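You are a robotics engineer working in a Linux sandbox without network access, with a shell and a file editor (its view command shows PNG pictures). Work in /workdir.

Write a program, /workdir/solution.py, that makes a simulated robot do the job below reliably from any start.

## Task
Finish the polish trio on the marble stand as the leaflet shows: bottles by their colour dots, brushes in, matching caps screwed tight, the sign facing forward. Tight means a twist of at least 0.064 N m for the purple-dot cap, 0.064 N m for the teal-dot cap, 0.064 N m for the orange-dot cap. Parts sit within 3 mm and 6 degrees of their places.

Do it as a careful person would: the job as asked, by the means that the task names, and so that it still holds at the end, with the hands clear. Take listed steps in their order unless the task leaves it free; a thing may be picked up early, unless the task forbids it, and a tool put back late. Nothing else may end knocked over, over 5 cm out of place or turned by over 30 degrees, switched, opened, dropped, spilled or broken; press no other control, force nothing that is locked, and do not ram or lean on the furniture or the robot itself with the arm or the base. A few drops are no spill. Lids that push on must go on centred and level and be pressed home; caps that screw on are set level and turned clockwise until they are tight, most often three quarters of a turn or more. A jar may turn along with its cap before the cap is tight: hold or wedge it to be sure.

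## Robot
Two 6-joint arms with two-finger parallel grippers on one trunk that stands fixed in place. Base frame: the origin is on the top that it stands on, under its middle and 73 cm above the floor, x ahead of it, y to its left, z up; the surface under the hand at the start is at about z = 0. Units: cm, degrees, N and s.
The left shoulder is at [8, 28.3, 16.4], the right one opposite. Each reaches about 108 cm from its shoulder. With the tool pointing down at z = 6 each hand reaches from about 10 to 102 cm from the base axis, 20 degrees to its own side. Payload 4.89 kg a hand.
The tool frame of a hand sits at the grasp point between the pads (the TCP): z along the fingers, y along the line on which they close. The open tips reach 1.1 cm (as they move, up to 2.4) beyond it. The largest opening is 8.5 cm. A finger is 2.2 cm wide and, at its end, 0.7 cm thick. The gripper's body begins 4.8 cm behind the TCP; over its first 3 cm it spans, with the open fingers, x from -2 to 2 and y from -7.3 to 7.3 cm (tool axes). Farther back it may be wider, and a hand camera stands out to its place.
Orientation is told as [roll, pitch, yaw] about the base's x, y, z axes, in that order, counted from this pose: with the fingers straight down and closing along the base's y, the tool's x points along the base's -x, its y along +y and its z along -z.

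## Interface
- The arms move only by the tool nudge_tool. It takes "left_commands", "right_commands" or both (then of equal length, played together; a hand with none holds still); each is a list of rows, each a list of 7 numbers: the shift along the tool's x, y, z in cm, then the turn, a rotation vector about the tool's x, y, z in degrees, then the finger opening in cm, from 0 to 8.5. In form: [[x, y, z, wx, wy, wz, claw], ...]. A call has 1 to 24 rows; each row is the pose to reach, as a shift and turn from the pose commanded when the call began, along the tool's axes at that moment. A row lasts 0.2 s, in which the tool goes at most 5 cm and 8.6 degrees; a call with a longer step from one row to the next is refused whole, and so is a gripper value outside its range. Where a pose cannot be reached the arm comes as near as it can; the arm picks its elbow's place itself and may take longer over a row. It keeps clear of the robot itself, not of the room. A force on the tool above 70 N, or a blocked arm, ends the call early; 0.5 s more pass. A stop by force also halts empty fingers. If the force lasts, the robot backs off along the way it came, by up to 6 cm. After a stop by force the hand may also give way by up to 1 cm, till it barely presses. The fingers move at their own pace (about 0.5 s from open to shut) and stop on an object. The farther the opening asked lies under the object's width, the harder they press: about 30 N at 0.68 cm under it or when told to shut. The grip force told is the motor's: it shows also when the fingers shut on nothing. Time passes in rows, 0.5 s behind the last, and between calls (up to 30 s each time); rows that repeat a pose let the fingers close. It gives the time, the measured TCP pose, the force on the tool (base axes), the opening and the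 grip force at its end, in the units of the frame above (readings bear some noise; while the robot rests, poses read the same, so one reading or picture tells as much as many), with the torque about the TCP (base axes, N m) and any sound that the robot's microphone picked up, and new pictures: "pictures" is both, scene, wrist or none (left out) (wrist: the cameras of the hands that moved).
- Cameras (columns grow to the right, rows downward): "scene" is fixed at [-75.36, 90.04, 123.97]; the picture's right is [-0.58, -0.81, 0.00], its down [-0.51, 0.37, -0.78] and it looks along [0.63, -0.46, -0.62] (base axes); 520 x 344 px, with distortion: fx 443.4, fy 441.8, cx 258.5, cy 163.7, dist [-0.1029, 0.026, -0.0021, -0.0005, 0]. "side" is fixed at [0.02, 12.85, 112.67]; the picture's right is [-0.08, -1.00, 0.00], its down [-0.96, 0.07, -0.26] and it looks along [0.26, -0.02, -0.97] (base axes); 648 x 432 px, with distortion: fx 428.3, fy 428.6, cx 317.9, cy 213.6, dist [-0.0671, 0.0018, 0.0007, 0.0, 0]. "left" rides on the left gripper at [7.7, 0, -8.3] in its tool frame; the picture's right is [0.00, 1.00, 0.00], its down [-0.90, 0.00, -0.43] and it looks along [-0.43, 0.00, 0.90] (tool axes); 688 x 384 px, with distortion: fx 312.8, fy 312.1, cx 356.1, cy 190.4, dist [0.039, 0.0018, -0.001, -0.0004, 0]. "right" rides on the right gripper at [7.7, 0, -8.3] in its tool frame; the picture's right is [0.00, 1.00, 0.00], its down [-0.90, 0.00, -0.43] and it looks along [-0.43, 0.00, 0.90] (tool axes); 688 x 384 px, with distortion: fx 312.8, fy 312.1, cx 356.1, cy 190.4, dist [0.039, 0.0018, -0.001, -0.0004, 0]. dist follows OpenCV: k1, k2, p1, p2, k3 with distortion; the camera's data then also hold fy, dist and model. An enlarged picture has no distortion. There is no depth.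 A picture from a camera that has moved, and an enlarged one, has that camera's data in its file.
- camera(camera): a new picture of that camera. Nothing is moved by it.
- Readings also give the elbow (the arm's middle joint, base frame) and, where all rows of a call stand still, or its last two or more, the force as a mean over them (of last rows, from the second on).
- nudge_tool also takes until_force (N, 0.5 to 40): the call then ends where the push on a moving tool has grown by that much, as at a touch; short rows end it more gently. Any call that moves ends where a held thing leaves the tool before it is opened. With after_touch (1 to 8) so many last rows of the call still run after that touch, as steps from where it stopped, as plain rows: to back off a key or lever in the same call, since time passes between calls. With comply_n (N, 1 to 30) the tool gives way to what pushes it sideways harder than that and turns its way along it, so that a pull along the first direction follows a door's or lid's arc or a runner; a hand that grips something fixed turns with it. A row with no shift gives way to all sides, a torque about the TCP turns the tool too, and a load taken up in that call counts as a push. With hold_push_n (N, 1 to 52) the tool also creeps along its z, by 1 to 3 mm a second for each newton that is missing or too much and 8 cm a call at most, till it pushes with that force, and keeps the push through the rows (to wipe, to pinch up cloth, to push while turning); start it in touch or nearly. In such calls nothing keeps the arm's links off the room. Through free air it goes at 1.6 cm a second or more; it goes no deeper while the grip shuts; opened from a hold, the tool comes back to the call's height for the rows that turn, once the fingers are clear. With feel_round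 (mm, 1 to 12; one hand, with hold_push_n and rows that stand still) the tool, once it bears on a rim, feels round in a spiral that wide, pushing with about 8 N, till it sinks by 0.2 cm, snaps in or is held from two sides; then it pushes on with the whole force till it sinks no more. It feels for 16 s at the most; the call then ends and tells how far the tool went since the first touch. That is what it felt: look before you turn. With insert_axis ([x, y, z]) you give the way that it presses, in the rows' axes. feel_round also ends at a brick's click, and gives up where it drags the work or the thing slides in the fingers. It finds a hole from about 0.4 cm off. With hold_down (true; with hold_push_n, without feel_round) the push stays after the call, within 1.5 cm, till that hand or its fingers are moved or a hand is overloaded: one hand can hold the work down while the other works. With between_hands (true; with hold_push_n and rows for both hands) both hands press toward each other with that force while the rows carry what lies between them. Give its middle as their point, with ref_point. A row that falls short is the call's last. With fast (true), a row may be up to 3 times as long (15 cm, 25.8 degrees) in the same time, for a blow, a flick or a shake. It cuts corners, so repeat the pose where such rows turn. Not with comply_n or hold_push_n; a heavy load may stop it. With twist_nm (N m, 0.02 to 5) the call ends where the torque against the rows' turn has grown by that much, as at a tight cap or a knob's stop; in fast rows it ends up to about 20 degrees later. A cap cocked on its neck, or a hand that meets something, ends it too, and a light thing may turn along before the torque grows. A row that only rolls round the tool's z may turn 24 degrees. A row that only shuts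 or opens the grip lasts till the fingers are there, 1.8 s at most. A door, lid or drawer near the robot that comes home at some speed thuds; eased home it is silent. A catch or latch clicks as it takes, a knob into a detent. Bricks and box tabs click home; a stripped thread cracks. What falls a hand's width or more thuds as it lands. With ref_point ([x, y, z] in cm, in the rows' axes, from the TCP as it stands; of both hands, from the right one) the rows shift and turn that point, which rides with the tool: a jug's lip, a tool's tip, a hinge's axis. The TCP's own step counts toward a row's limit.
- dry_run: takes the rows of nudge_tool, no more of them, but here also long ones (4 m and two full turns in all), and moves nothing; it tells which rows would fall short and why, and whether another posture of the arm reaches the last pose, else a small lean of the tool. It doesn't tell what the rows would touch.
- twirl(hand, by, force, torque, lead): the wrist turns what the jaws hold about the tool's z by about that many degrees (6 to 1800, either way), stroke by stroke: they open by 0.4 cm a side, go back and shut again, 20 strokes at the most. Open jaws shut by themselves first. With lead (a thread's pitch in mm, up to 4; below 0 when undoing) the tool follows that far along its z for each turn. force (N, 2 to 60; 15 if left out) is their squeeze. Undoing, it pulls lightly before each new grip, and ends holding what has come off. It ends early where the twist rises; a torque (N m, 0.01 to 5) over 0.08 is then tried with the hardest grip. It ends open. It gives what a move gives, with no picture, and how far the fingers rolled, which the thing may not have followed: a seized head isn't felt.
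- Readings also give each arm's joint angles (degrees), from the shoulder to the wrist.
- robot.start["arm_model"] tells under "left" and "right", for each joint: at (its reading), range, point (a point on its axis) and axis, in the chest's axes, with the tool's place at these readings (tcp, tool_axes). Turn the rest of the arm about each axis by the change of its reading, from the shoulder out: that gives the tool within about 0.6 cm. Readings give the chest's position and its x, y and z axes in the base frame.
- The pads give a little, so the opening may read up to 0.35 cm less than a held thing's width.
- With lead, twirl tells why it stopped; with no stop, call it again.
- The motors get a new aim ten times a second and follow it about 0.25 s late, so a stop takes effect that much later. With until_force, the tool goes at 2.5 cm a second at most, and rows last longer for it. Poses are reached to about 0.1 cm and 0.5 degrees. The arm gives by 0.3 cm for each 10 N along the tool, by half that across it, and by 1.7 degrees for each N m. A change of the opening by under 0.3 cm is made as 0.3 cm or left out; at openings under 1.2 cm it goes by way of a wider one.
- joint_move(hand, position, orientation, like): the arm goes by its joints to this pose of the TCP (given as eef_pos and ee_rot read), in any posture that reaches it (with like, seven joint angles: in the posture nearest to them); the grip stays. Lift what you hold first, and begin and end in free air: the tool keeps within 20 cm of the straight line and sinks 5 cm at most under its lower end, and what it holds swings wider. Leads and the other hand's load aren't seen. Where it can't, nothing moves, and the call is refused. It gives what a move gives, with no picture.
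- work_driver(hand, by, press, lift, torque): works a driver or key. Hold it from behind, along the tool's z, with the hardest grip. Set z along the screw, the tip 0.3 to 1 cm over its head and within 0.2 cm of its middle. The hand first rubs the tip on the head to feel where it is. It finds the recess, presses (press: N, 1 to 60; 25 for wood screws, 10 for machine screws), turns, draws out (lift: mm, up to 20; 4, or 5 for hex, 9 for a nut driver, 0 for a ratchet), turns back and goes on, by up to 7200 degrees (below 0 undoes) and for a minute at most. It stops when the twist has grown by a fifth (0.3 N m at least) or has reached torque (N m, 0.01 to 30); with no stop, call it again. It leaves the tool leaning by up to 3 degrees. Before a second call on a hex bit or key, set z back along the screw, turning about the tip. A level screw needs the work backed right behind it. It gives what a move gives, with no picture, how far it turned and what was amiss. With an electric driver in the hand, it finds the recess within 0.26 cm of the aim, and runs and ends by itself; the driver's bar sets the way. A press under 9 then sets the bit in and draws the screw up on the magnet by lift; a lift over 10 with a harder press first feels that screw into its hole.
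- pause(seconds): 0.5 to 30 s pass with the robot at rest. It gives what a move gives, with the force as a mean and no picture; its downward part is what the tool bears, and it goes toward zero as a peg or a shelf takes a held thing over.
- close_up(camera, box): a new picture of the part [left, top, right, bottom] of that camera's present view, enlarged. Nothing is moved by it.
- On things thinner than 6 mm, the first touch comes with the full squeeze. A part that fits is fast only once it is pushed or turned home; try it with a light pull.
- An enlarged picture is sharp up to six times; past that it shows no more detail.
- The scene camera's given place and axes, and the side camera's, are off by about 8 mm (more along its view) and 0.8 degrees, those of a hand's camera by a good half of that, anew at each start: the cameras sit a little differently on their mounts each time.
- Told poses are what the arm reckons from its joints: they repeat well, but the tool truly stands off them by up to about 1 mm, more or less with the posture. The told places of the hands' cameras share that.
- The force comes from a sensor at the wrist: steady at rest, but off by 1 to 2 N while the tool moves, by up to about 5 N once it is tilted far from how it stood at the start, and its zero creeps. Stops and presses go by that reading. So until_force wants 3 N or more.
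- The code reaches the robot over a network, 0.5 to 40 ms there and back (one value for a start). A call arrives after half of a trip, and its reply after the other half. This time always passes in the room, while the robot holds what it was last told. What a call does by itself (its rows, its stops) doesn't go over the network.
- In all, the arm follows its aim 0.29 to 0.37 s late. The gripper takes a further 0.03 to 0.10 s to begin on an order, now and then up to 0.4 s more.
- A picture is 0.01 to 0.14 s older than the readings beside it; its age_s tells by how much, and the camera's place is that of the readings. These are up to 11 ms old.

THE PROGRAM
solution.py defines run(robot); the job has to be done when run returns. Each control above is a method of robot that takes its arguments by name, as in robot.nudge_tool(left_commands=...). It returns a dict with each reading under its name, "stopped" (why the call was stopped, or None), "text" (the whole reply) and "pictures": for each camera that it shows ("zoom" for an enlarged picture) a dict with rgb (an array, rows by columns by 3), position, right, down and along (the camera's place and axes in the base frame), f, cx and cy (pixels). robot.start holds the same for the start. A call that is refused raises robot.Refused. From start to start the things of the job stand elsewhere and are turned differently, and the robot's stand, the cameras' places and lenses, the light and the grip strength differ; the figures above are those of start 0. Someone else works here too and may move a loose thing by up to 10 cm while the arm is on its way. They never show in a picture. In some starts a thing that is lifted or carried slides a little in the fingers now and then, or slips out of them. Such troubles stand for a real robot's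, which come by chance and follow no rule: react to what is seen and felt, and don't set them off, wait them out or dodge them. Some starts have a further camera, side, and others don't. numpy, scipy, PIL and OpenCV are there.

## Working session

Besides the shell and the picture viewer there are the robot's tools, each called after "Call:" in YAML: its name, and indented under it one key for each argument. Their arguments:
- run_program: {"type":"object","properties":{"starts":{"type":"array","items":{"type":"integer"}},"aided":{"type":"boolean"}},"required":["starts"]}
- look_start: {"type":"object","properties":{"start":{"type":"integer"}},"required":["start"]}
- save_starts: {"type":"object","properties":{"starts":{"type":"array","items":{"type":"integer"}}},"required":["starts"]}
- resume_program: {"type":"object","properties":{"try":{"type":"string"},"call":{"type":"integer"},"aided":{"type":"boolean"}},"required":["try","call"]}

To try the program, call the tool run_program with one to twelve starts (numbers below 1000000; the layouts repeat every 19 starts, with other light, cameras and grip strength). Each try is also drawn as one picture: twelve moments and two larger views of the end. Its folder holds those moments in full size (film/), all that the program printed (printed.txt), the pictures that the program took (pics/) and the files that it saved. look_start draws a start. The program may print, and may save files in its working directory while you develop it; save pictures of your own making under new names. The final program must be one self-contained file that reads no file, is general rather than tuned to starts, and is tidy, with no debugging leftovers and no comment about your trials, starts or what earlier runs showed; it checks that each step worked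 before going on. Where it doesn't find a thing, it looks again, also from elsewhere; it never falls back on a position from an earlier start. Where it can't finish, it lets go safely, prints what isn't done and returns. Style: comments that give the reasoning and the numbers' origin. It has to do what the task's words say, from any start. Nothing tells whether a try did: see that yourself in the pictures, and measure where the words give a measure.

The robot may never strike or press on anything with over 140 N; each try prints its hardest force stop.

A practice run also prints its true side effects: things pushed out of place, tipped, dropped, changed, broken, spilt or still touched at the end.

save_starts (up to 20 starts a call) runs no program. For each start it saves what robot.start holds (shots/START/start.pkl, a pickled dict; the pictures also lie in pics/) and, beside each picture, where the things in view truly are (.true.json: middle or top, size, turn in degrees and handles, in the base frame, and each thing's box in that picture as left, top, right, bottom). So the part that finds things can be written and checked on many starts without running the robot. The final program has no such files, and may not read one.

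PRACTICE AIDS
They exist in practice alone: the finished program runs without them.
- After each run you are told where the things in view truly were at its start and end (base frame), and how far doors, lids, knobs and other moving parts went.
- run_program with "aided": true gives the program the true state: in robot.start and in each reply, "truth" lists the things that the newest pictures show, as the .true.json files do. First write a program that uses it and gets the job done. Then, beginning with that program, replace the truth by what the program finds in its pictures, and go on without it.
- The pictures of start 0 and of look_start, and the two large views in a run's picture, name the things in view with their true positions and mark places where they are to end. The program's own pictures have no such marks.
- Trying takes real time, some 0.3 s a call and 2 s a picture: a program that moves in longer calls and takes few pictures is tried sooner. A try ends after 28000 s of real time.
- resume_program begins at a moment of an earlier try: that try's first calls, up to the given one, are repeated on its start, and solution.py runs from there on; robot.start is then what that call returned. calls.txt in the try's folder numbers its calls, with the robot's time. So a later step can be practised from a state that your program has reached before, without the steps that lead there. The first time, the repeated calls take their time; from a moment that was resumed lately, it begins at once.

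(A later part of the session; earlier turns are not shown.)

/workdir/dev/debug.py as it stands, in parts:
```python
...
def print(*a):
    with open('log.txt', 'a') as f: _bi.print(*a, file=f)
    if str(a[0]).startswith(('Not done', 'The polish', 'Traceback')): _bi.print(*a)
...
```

Call:
run_program:
  starts: [1007,1011,1013,1015,1016,1019,1020,1022,1023,1024]

```text
start 1007: the program ran to its end; ended at 1593 s after 712 calls; force stops 0; side effects: none; picture: runs/025_start1007/film.png
truly, at the start (base frame, cm): open polish bottle middle [37.3, 9.6, 3.1], turned -32.0 degrees; polish brush middle [37.6, -21.4, 4.4], turned -87.0 degrees; open polish bottle middle [31.5, 22.3, 3.3], turned 110.0 degrees; polish brush middle [37.9, -25.6, 4.4], turned -87.0 degrees; open polish bottle middle [15.3, 12.0, 2.7], turned -84.0 degrees; polish brush middle [38.1, -29.8, 4.4], turned -87.0 degrees; header sign middle [41.1, 18.4, 6.4], turned -85.0 degrees; purple-dot cap middle [28.2, -16.2, 1.0], turned 113.0 degrees; teal-dot cap middle [26.1, -26.3, 2.5], turned -87.0 degrees; orange-dot cap middle [26.4, -39.9, 1.0], turned -130.0 degrees; leaflet middle [58.6, -7.1, 13.3], turned -88.0 degrees; swatch stick middle [39.9, 34.8, 1.8], turned -89.0 degrees; swatch stick middle [36.3, 34.8, 1.8], turned -90.0 degrees; swatch stick middle [32.6, 34.8, 1.8], turned -91.0 degrees; leaflet middle [58.4, 56.5, 13.3], turned -90.0 degrees; bottle board middle [34.1, 17.9, 1.3], turned -85.0 degrees
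truly, at the end (base frame, cm): open polish bottle middle [30.0, 0.6, 4.1], turned 1.0 degrees; open polish bottle middle [30.0, -5.0, 4.1], turned 89.0 degrees; polish brush middle [30.0, -10.5, 5.3], turned -80.0 degrees; open polish bottle middle [30.0, -10.5, 4.1], turned -91.0 degrees; header sign middle [33.9, -5.1, 7.2], turned -90.0 degrees; purple-dot cap middle [30.0, 0.6, 7.5], turned -36.0 degrees; teal-dot cap middle [30.0, -5.0, 7.5], turned 78.0 degrees; orange-dot cap middle [30.0, -10.5, 7.5], turned 144.0 degrees
Trying again: the orange cap is gone: the fingers shut to 1.28 cm, not 1.96 cm
The polish trio is finished.

start 1011: the program ran to its end; ended at 1365 s after 605 calls; force stops 0; side effects: none; picture: runs/025_start1011/film.png
truly, at the start (base frame, cm): open polish bottle middle [37.1, 11.2, 3.3], turned -168.0 degrees; open polish bottle middle [38.1, 19.7, 3.3], turned 65.0 degrees; open polish bottle middle [9.2, 1.0, 2.7], turned 149.0 degrees; header sign middle [42.6, 16.4, 6.4], turned -97.0 degrees; purple-dot cap middle [37.1, -19.6, 1.6], turned 149.0 degrees; teal-dot cap middle [13.1, -24.2, 1.0], turned 22.0 degrees; orange-dot cap middle [23.3, -39.7, 1.0], turned -86.0 degrees; leaflet middle [60.2, -15.7, 13.3], turned -84.0 degrees; swatch stick middle [39.9, 34.8, 1.8], turned -89.0 degrees; bottle board middle [35.7, 17.2, 1.3], turned -97.0 degrees; swatch stick middle [36.3, 34.8, 1.8], turned -90.0 degrees; brush rack middle [35.6, -24.5, 2.9], turned -95.0 degrees; swatch stick middle [32.6, 34.8, 1.8], turned -91.0 degrees; swatch stick middle [29.4, 34.8, 1.8], turned -89.0 degrees; stick rest middle [31.0, 35.0, 0.8], turned -90.0 degrees; marble bottle stand middle [31.0, -5.0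, 1.4], turned -90.0 degrees
truly, at the end (base frame, cm): open polish bottle middle [30.0, 0.7, 4.1], turned 179.0 degrees; polish brush middle [30.0, 0.7, 5.3], turned -50.0 degrees; open polish bottle middle [30.0, -5.0, 4.1], turned -2.0 degrees; polish brush middle [29.9, -10.5, 5.3], turned -84.0 degrees; open polish bottle middle [29.9, -10.5, 4.1], turned 179.0 degrees; polish brush middle [30.0, -5.1, 5.3], turned -100.0 degrees; header sign middle [33.9, -5.0, 7.2], turned -90.0 degrees; purple-dot cap middle [30.0, 0.7, 7.5], turned -127.0 degrees; teal-dot cap middle [30.0, -5.0, 7.5], turned -63.0 degrees; orange-dot cap middle [29.9, -10.5, 7.5], turned -101.0 degrees
The polish trio is finished.

start 1013: the program ran to its end; ended at 1394 s after 559 calls; force stops 0; side effects: none; picture: runs/025_start1013/film.png
truly, at the start (base frame, cm): open polish bottle middle [31.5, 18.8, 3.3], turned -137.0 degrees; polish brush middle [33.9, -15.7, 4.4], turned -108.0 degrees; open polish bottle middle [28.1, 27.8, 3.3], turned -33.0 degrees; polish brush middle [32.6, -19.7, 4.4], turned -108.0 degrees; open polish bottle middle [12.2, 19.5, 2.7], turned -31.0 degrees; polish brush middle [31.4, -23.7, 4.4], turned -108.0 degrees; header sign middle [37.8, 24.7, 6.4], turned -95.0 degrees; purple-dot cap middle [37.3, 4.2, 1.0], turned 5.0 degrees; teal-dot cap middle [21.4, -16.1, 2.5], turned -108.0 degrees; orange-dot cap middle [16.2, -17.0, 1.3], turned 138.0 degrees; leaflet middle [55.1, 4.9, 13.3], turned -89.0 degrees; leaflet middle [53.4, 66.5, 13.3], turned -90.0 degrees; marble bottle stand middle [26.0, 5.0, 1.4], turned -90.0 degrees; brush rack middle [27.9, -18.2, 2.9], turned -108.0 degrees; bottle board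 middle [30.8, 25.4, 1.3], turned -95.0 degrees; swatch stick middle [34.9, 44.8, 1.8], turned -89.0 degrees
truly, at the end (base frame, cm): open polish bottle middle [25.1, 10.5, 4.1], turned -179.0 degrees; polish brush middle [25.1, 10.6, 5.3], turned -85.0 degrees; open polish bottle middle [25.1, 5.0, 4.1], turned -91.0 degrees; polish brush middle [25.1, -0.7, 5.3], turned -99.0 degrees; open polish bottle middle [25.1, -0.7, 4.1], turned -90.0 degrees; polish brush middle [25.0, 5.0, 5.3], turned -62.0 degrees; header sign middle [29.1, 5.0, 7.2], turned -90.0 degrees; purple-dot cap middle [25.1, 10.5, 7.5], turned 119.0 degrees; teal-dot cap middle [25.1, 5.0, 7.5], turned 72.0 degrees; orange-dot cap middle [25.1, -0.7, 7.5], turned 145.0 degrees
Trying again: the sign: it does not sit in its place
The polish trio is finished.

start 1015: the program ran to its end; ended at 1888 s after 817 calls; force stops 0; side effects: none; picture: runs/025_start1015/film.png
truly, at the start (base frame, cm): open polish bottle middle [21.8, 17.5, 3.3], turned -14.0 degrees; polish brush middle [35.5, -20.8, 4.4], turned -100.0 degrees; open polish bottle middle [16.4, 30.2, 1.5], turned 35.0 degrees; polish brush middle [34.8, -24.9, 4.4], turned -100.0 degrees; open polish bottle middle [9.9, 25.4, 2.9], turned -33.0 degrees; polish brush middle [34.1, -29.0, 4.4], turned -100.0 degrees; header sign middle [29.3, 20.0, 6.4], turned -87.0 degrees; purple-dot cap middle [33.1, -17.1, 1.6], turned 62.0 degrees; teal-dot cap middle [14.8, -16.1, 1.0], turned -133.0 degrees; orange-dot cap middle [20.9, -25.6, 1.6], turned -8.0 degrees; leaflet middle [53.4, 61.5, 13.3], turned -90.0 degrees; leaflet middle [55.4, -10.0, 13.3], turned -93.0 degrees; spacer collar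 middle [36.0, 61.5, 0.5], turned -90.0 degrees; knurled knob middle [33.5, 52.5, 0.7], turned -90.0 degrees; marble bottle stand middle [26.0, 0.0, 1.4], turned -90.0 degrees; fan stand middle [22.5, 61.5, 3.2], turned -90.0 degrees
truly, at the end (base frame, cm): open polish bottle middle [24.9, 5.5, 4.1], turned 0.0 degrees; polish brush middle [25.0, 5.5, 5.3], turned -48.0 degrees; open polish bottle middle [25.0, 0.0, 4.1], turned 88.0 degrees; polish brush middle [24.9, -5.7, 5.3], turned -47.0 degrees; open polish bottle middle [25.0, -5.7, 4.1], turned -92.0 degrees; polish brush middle [25.0, -0.1, 5.3], turned -47.0 degrees; header sign middle [28.9, 0.0, 7.2], turned -90.0 degrees; purple-dot cap middle [24.9, 5.5, 7.5], turned -90.0 degrees; teal-dot cap middle [25.0, 0.0, 7.5], turned -105.0 degrees; orange-dot cap middle [25.0, -5.7, 7.5], turned 83.0 degrees
Trying again: the purple cap: the arm fell short
Trying again: the teal cap is gone: the fingers shut to 1.28 cm, not 1.96 cm
The polish trio is finished.

start 1016: the program ran to its end; ended at 1979 s after 861 calls; force stops 0; side effects: none; picture: runs/025_start1016/film.png
truly, at the start (base frame, cm): open polish bottle middle [28.9, 16.3, 3.3], turned -31.0 degrees; polish brush middle [33.5, -21.3, 4.4], turned -90.0 degrees; open polish bottle middle [31.5, 27.4, 1.5], turned -148.0 degrees; polish brush middle [33.5, -25.5, 4.4], turned -90.0 degrees; open polish bottle middle [13.3, 1.3, 2.7], turned -68.0 degrees; polish brush middle [33.5, -29.7, 4.4], turned -90.0 degrees; header sign middle [36.7, 15.3, 6.4], turned -100.0 degrees; purple-dot cap middle [28.1, -17.3, 1.4], turned 67.0 degrees; teal-dot cap middle [14.7, -32.3, 1.0], turned 55.0 degrees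; orange-dot cap middle [27.3, -37.2, 1.0], turned -135.0 degrees; leaflet middle [54.9, -6.2, 13.3], turned -91.0 degrees; leaflet middle [53.4, 56.5, 13.3], turned -90.0 degrees; swatch stick middle [34.9, 34.8, 1.8], turned -89.0 degrees; swatch stick middle [29.1, 35.9, 1.8], turned -54.0 degrees; knurled knob middle [33.5, 47.5, 0.7], turned -90.0 degrees; swatch stick middle [27.6, 34.8, 1.8], turned -91.0 degrees
truly, at the end (base frame, cm): open polish bottle middle [25.1, 0.6, 4.1], turned -89.0 degrees; polish brush middle [25.1, 0.6, 5.3], turned -90.0 degrees; open polish bottle middle [24.9, -5.0, 4.1], turned -1.0 degrees; polish brush middle [25.0, -10.5, 5.3], turned -77.0 degrees; open polish bottle middle [25.0, -10.6, 4.1], turned -2.0 degrees; polish brush middle [25.0, -5.0, 5.3], turned -92.0 degrees; header sign middle [28.9, -4.9, 7.2], turned -90.0 degrees; purple-dot cap middle [25.1, 0.6, 7.5], turned -110.0 degrees; teal-dot cap middle [24.9, -5.0, 7.5], turned 102.0 degrees; orange-dot cap middle [25.0, -10.6, 7.5], turned 22.0 degrees
Trying again: the orange cap is gone: it is no longer where it was
The polish trio is finished.

start 1019: the program ran to its end; ended at 1173 s after 507 calls; force stops 0; side effects: none; picture: runs/025_start1019/film.png
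truly, at the start (base frame, cm): open polish bottle middle [33.5, 6.4, 2.5], turned 100.0 degrees; polish brush middle [39.3, -20.4, 4.4], turned -92.0 degrees; open polish bottle middle [34.0, 23.1, 3.3], turned -8.0 degrees; polish brush middle [39.1, -24.6, 4.4], turned -92.0 degrees; open polish bottle middle [26.3, 11.4, 3.3], turned -43.0 degrees; polish brush middle [39.0, -28.8, 4.4], turned -92.0 degrees; header sign middle [40.6, 14.8, 6.4], turned -103.0 degrees; purple-dot cap middle [31.8, -19.8, 2.5], turned -92.0 degrees; teal-dot cap middle [19.4, -14.6, 1.0], turned -64.0 degrees; orange-dot cap middle [14.5, -29.1, 1.0], turned 24.0 degrees; leaflet middle [58.4, 56.5, 13.3], turned -90.0 degrees; leaflet middle [59.3, 4.3, 13.3], turned -93.0 degrees; swatch stick middle [39.9, 34.8, 1.8], turned -89.0 degrees; knurled knob middle [38.5, 47.5, 0.7], turned -90.0 degrees; swatch stick middle [36.3, 34.8, 1.8], turned -90.0 degrees; brush rack middle [34.1, -24.4, 2.9], turned -92.0 degrees
truly, at the end (base frame, cm): open polish bottle middle [29.9, 0.6, 4.1], turned 89.0 degrees; polish brush middle [29.9, 0.5, 5.3], turned -50.0 degrees; open polish bottle middle [29.9, -4.9, 4.1], turned -90.0 degrees; polish brush middle [30.0, -10.6, 5.3], turned -49.0 degrees; open polish bottle middle [29.9, -10.6, 4.1], turned -91.0 degrees; polish brush middle [29.9, -4.9, 5.3], turned -47.0 degrees; header sign middle [33.9, -5.0, 7.2], turned -90.0 degrees; purple-dot cap middle [29.9, 0.6, 7.5], turned 71.0 degrees; teal-dot cap middle [29.9, -4.9, 7.5], turned -103.0 degrees; orange-dot cap middle [29.9, -10.6, 7.5], turned -64.0 degrees
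The polish trio is finished.

start 1020: the program ran to its end; ended at 1486 s after 630 calls; force stops 0; side effects: none; picture: runs/025_start1020/film.png
truly, at the start (base frame, cm): open polish bottle middle [27.1, 9.5, 3.3], turned 105.0 degrees; polish brush middle [37.6, -20.4, 4.4], turned -91.0 degrees; open polish bottle middle [29.8, 26.9, 1.5], turned -26.0 degrees; polish brush middle [37.5, -24.6, 4.4], turned -91.0 degrees; open polish bottle middle [16.7, 14.4, 1.5], turned 53.0 degrees; polish brush middle [37.5, -28.8, 4.4], turned -91.0 degrees; header sign middle [37.0, 15.7, 6.4], turned -95.0 degrees; purple-dot cap middle [34.5, -20.6, 1.6], turned 169.0 degrees; teal-dot cap middle [15.1, -25.9, 1.0], turned 52.0 degrees; orange-dot cap middle [30.2, -26.3, 1.6], turned -46.0 degrees; leaflet middle [56.4, -16.3, 13.3], turned -86.0 degrees; swatch stick middle [39.9, 34.8, 1.8], turned -89.0 degrees; swatch stick middle [36.3, 34.8, 1.8], turned -90.0 degrees; marble bottle stand middle [31.0, -5.0, 1.4], turned -90.0 degrees; swatch stick middle [32.6, 34.8, 1.8], turned -87.0 degrees; brush rack middle [32.5, -24.5, 2.9], turned -91.0 degrees
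truly, at the end (base frame, cm): open polish bottle middle [29.9, 0.6, 4.1], turned 90.0 degrees; polish brush middle [29.9, 0.6, 5.3], turned -45.0 degrees; open polish bottle middle [29.9, -5.0, 4.1], turned 0.0 degrees; polish brush middle [29.9, -10.6, 5.3], turned -44.0 degrees; open polish bottle middle [29.9, -10.6, 4.1], turned -2.0 degrees; polish brush middle [29.9, -4.9, 5.3], turned -43.0 degrees; header sign middle [33.7, -5.0, 7.2], turned -90.0 degrees; purple-dot cap middle [29.9, 0.6, 7.5], turned -106.0 degrees; teal-dot cap middle [29.9, -5.0, 7.5], turned -13.0 degrees; orange-dot cap middle [29.9, -10.6, 7.5], turned 68.0 degrees
Trying again: the purple cap: it is no longer where it was
Trying again: the purple cap: the arm fell short
The polish trio is finished.

start 1022: the program ran to its end; ended at 1408 s after 610 calls; force stops 0; side effects: none; picture: runs/025_start1022/film.png
truly, at the start (base frame, cm): open polish bottle middle [30.4, 26.5, 3.3], turned 75.0 degrees; polish brush middle [40.5, -10.6, 4.4], turned -88.0 degrees; open polish bottle middle [34.6, 31.4, 3.3], turned -103.0 degrees; polish brush middle [40.7, -14.8, 4.4], turned -88.0 degrees; open polish bottle middle [4.3, 10.5, 2.7], turned 102.0 degrees; polish brush middle [40.8, -19.0, 4.4], turned -88.0 degrees; header sign middle [42.0, 26.2, 6.4], turned -97.0 degrees; purple-dot cap middle [31.8, -8.2, 1.6], turned -151.0 degrees; teal-dot cap middle [28.6, -16.5, 1.6], turned -92.0 degrees; orange-dot cap middle [24.3, -28.4, 1.0], turned -169.0 degrees; leaflet middle [58.9, 0.2, 13.3], turned -89.0 degrees; swatch stick middle [39.9, 44.8, 1.8], turned -89.0 degrees; swatch stick middle [36.3, 44.8, 1.8], turned -90.0 degrees; swatch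 stick middle [32.6, 44.8, 1.8], turned -91.0 degrees; knurled knob middle [38.5, 57.5, 0.7], turned -90.0 degrees; swatch stick middle [29.4, 44.8, 1.8], turned -89.0 degrees
truly, at the end (base frame, cm): open polish bottle middle [30.0, 10.5, 4.1], turned 90.0 degrees; polish brush middle [30.0, 10.5, 5.3], turned -75.0 degrees; open polish bottle middle [30.1, 4.9, 4.1], turned 180.0 degrees; polish brush middle [30.0, -0.6, 5.3], turned -49.0 degrees; open polish bottle middle [30.0, -0.6, 4.1], turned 90.0 degrees; polish brush middle [30.1, 4.9, 5.3], turned -45.0 degrees; header sign middle [33.9, 5.0, 7.2], turned -90.0 degrees; purple-dot cap middle [30.0, 10.5, 7.5], turned -130.0 degrees; teal-dot cap middle [30.1, 4.9, 7.5], turned -113.0 degrees; orange-dot cap middle [30.0, -0.6, 7.5], turned -105.0 degrees
Trying again: the teal cap: nudge_tool was refused: row 1 steps farther than a row can; nothing moved
The polish trio is finished.

start 1023: the program ran to its end; ended at 1606 s after 695 calls; force stops 0; side effects: none; picture: runs/025_start1023/film.png
truly, at the start (base frame, cm): open polish bottle middle [38.7, 1.0, 3.1], turned -133.0 degrees; open polish bottle middle [38.7, 13.3, 3.3], turned -88.0 degrees; open polish bottle middle [6.2, -6.0, 2.7], turned 72.0 degrees; header sign middle [43.2, 9.5, 6.4], turned -90.0 degrees; purple-dot cap middle [28.2, -25.5, 2.5], turned -101.0 degrees; teal-dot cap middle [21.7, -29.1, 1.6], turned -66.0 degrees; orange-dot cap middle [19.6, -36.1, 1.6], turned 128.0 degrees; leaflet middle [59.5, -6.5, 13.3], turned -93.0 degrees; bottle board middle [36.2, 9.5, 1.3], turned -90.0 degrees; swatch stick middle [39.8, 29.8, 1.8], turned -89.0 degrees; swatch stick middle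 [36.2, 29.8, 1.8], turned -90.0 degrees; brush rack middle [29.8, -30.4, 2.9], turned -101.0 degrees; swatch stick middle [32.6, 29.8, 1.8], turned -91.0 degrees; leaflet middle [58.4, 51.5, 13.3], turned -90.0 degrees; swatch stick middle [29.3, 29.8, 1.8], turned -89.0 degrees; stick rest middle [31.0, 30.0, 0.8], turned -90.0 degrees
truly, at the end (base frame, cm): open polish bottle middle [29.9, -4.4, 4.1], turned 180.0 degrees; open polish bottle middle [29.9, -9.9, 4.1], turned -90.0 degrees; polish brush middle [29.9, -15.6, 5.3], turned -85.0 degrees; open polish bottle middle [29.9, -15.5, 4.1], turned 89.0 degrees; header sign middle [33.8, -10.0, 7.2], turned -90.0 degrees; purple-dot cap middle [29.9, -4.4, 7.5], turned 64.0 degrees; teal-dot cap middle [29.9, -9.9, 7.5], turned -115.0 degrees; orange-dot cap middle [29.9, -15.5, 7.5], turned -122.0 degrees
Trying again: the cap is gone: it is no longer where it was
The polish trio is finished.

start 1024: the program ran to its end; ended at 1654 s after 700 calls; force stops 0; side effects: none; picture: runs/025_start1024/film.png
truly, at the start (base frame, cm): open polish bottle middle [28.6, 4.7, 3.3], turned -135.0 degrees; polish brush middle [30.8, -32.0, 4.4], turned -118.0 degrees; open polish bottle middle [27.4, 14.6, 3.3], turned -103.0 degrees; polish brush middle [28.9, -35.7, 4.4], turned -118.0 degrees; open polish bottle middle [12.4, 3.6, 1.5], turned -109.0 degrees; polish brush middle [26.9, -39.4, 4.4], turned -118.0 degrees; header sign middle [34.8, 9.5, 6.4], turned -97.0 degrees; purple-dot cap middle [30.2, -21.6, 1.0], turned -149.0 degrees; teal-dot cap middle [10.5, -24.1, 1.0], turned 152.0 degrees; orange-dot cap middle [13.7, -33.0, 1.6], turned -80.0 degrees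; leaflet middle [55.0, -10.9, 13.3], turned -87.0 degrees; swatch stick middle [34.9, 29.8, 1.8], turned -89.0 degrees; swatch stick middle [31.3, 29.8, 1.8], turned -90.0 degrees; leaflet middle [53.4, 51.5, 13.3], turned -90.0 degrees; swatch stick middle [27.6, 29.8, 1.8], turned -91.0 degrees; bottle board middle [27.9, 10.3, 1.3], turned -97.0 degrees
truly, at the end (base frame, cm): open polish bottle middle [24.9, -4.5, 4.1], turned 178.0 degrees; polish brush middle [25.0, -4.4, 5.3], turned -136.0 degrees; open polish bottle middle [24.9, -10.0, 4.1], turned -92.0 degrees; polish brush middle [24.9, -15.6, 5.3], turned -108.0 degrees; open polish bottle middle [24.9, -15.6, 4.1], turned 89.0 degrees; polish brush middle [24.9, -10.0, 5.3], turned -104.0 degrees; header sign middle [28.9, -10.0, 7.2], turned -91.0 degrees; purple-dot cap middle [24.9, -4.5, 7.5], turned -96.0 degrees; teal-dot cap middle [24.9, -10.0, 7.5], turned 112.0 degrees; orange-dot cap middle [24.9, -15.6, 7.5], turned -141.0 degrees
Trying again: the teal bottle is gone: it is no longer where it was
The polish trio is finished.
```

```bash
cd /workdir
python3 - <<'EOF'
import cv2,numpy as np,glob
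out=[]
for s in (1007,1023):
    f=sorted(glob.glob(f'runs/025_start{s}/film/*.png')); print([x.split('/')[-1] for x in f])
    im=cv2.imread(f'runs/025_start{s}/film.png'); out.append(im[600:])
cv2.imwrite('/tmp/b.png',np.vstack(out))
EOF
ls runs/025_start1022 runs/025_start1022/pics | head -20; grep -n -i "refus" runs/025_start1022/calls.txt
```

```text
['00_0s.png', '01_50s.png', '02_90s.png', '03_150s.png', '04_222s.png', '05_350s.png', '06_491s.png', '07_764s.png', '08_922s.png', '09_1138s.png', '10_1332s.png', '11_1593s.png']
['00_0s.png', '01_50s.png', '02_91s.png', '03_157s.png', '04_228s.png', '05_367s.png', '06_511s.png', '07_792s.png', '08_942s.png', '09_1164s.png', '10_1363s.png', '11_1606s.png']
runs/025_start1022:
calls.txt
film
film.png
pics
printed.txt
solution.py

runs/025_start1022/pics:
000_left.json
000_left.png
000_right.json
000_right.png
000_scene.json
000_scene.png
000_side.json
000_side.png
008_left.json
008_left.png
010_left.json
```

View /tmp/b.png

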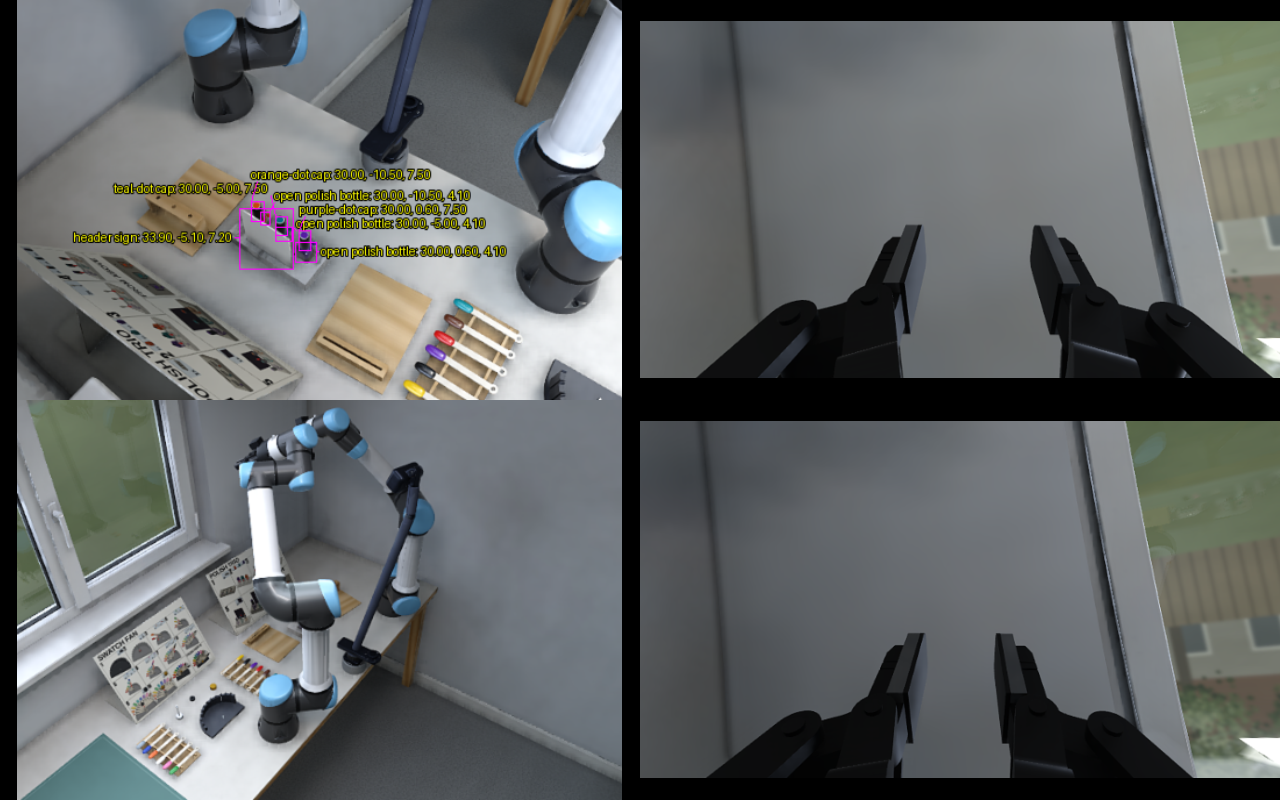

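```bash
cd /workdir; ls runs | tail -15; cmp solution.py dev/v1_clean.py && echo same; ls runs/025_start1023 runs/025_start1023/pics | head -150; cat runs/025_start1023/printed.txt
```

```text
023_start33
023_start36
024_start20
024_start21
024_start33
025_start1007
025_start1011
025_start1013
025_start1015
025_start1016
025_start1019
025_start1020
025_start1022
025_start1023
025_start1024
same
runs/025_start1023:
calls.txt
film
film.png
pics
printed.txt
solution.py

runs/025_start1023/pics:
000_left.json
000_left.png
000_right.json
000_right.png
000_scene.json
000_scene.png
000_side.json
000_side.png
008_left.json
008_left.png
010_left.json
010_left.png
013_left.json
013_left.png
015_left.json
015_left.png
019_right.json
019_right.png
022_right.json
022_right.png
024_right.json
024_right.png
027_right.json
027_right.png
029_zoom.json
029_zoom.png
032_zoom.json
032_zoom.png
034_zoom.json
034_zoom.png
037_zoom.json
037_zoom.png
039_zoom.json
039_zoom.png
044_zoom.json
044_zoom.png
046_zoom.json
046_zoom.png
049_zoom.json
049_zoom.png
051_zoom.json
051_zoom.png
054_zoom.json
054_zoom.png
056_zoom.json
056_zoom.png
059_zoom.json
059_zoom.png
061_zoom.json
061_zoom.png
064_zoom.json
064_zoom.png
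066_zoom.json
066_zoom.png
069_zoom.json
069_zoom.png
072_zoom.json
072_zoom.png
074_zoom.json
074_zoom.png
078_zoom.json
078_zoom.png
081_zoom.json
081_zoom.png
083_zoom.json
083_zoom.png
086_zoom.json
086_zoom.png
088_zoom.json
088_zoom.png
090_zoom.json
090_zoom.png
093_zoom.json
093_zoom.png
095_zoom.json
095_zoom.png
098_zoom.json
098_zoom.png
100_zoom.json
100_zoom.png
103_zoom.json
103_zoom.png
105_zoom.json
105_zoom.png
107_zoom.json
107_zoom.png
110_zoom.json
110_zoom.png
112_zoom.json
112_zoom.png
114_zoom.json
114_zoom.png
118_zoom.json
118_zoom.png
134_zoom.json
134_zoom.png
136_zoom.json
136_zoom.png
138_zoom.json
138_zoom.png
141_zoom.json
141_zoom.png
144_zoom.json
144_zoom.png
164_zoom.json
164_zoom.png
166_zoom.json
166_zoom.png
168_zoom.json
168_zoom.png
170_zoom.json
170_zoom.png
174_zoom.json
174_zoom.png
188_zoom.json
188_zoom.png
190_zoom.json
190_zoom.png
192_zoom.json
192_zoom.png
197_zoom.json
197_zoom.png
199_zoom.json
199_zoom.png
201_zoom.json
201_zoom.png
203_zoom.json
203_zoom.png
207_zoom.json
207_zoom.png
227_zoom.json
227_zoom.png
229_zoom.json
229_zoom.png
231_zoom.json
231_zoom.png
233_zoom.json
233_zoom.png
235_zoom.json
235_zoom.png
238_zoom.json
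Trying again: the cap is gone: it is no longer where it was
The polish trio is finished.
```

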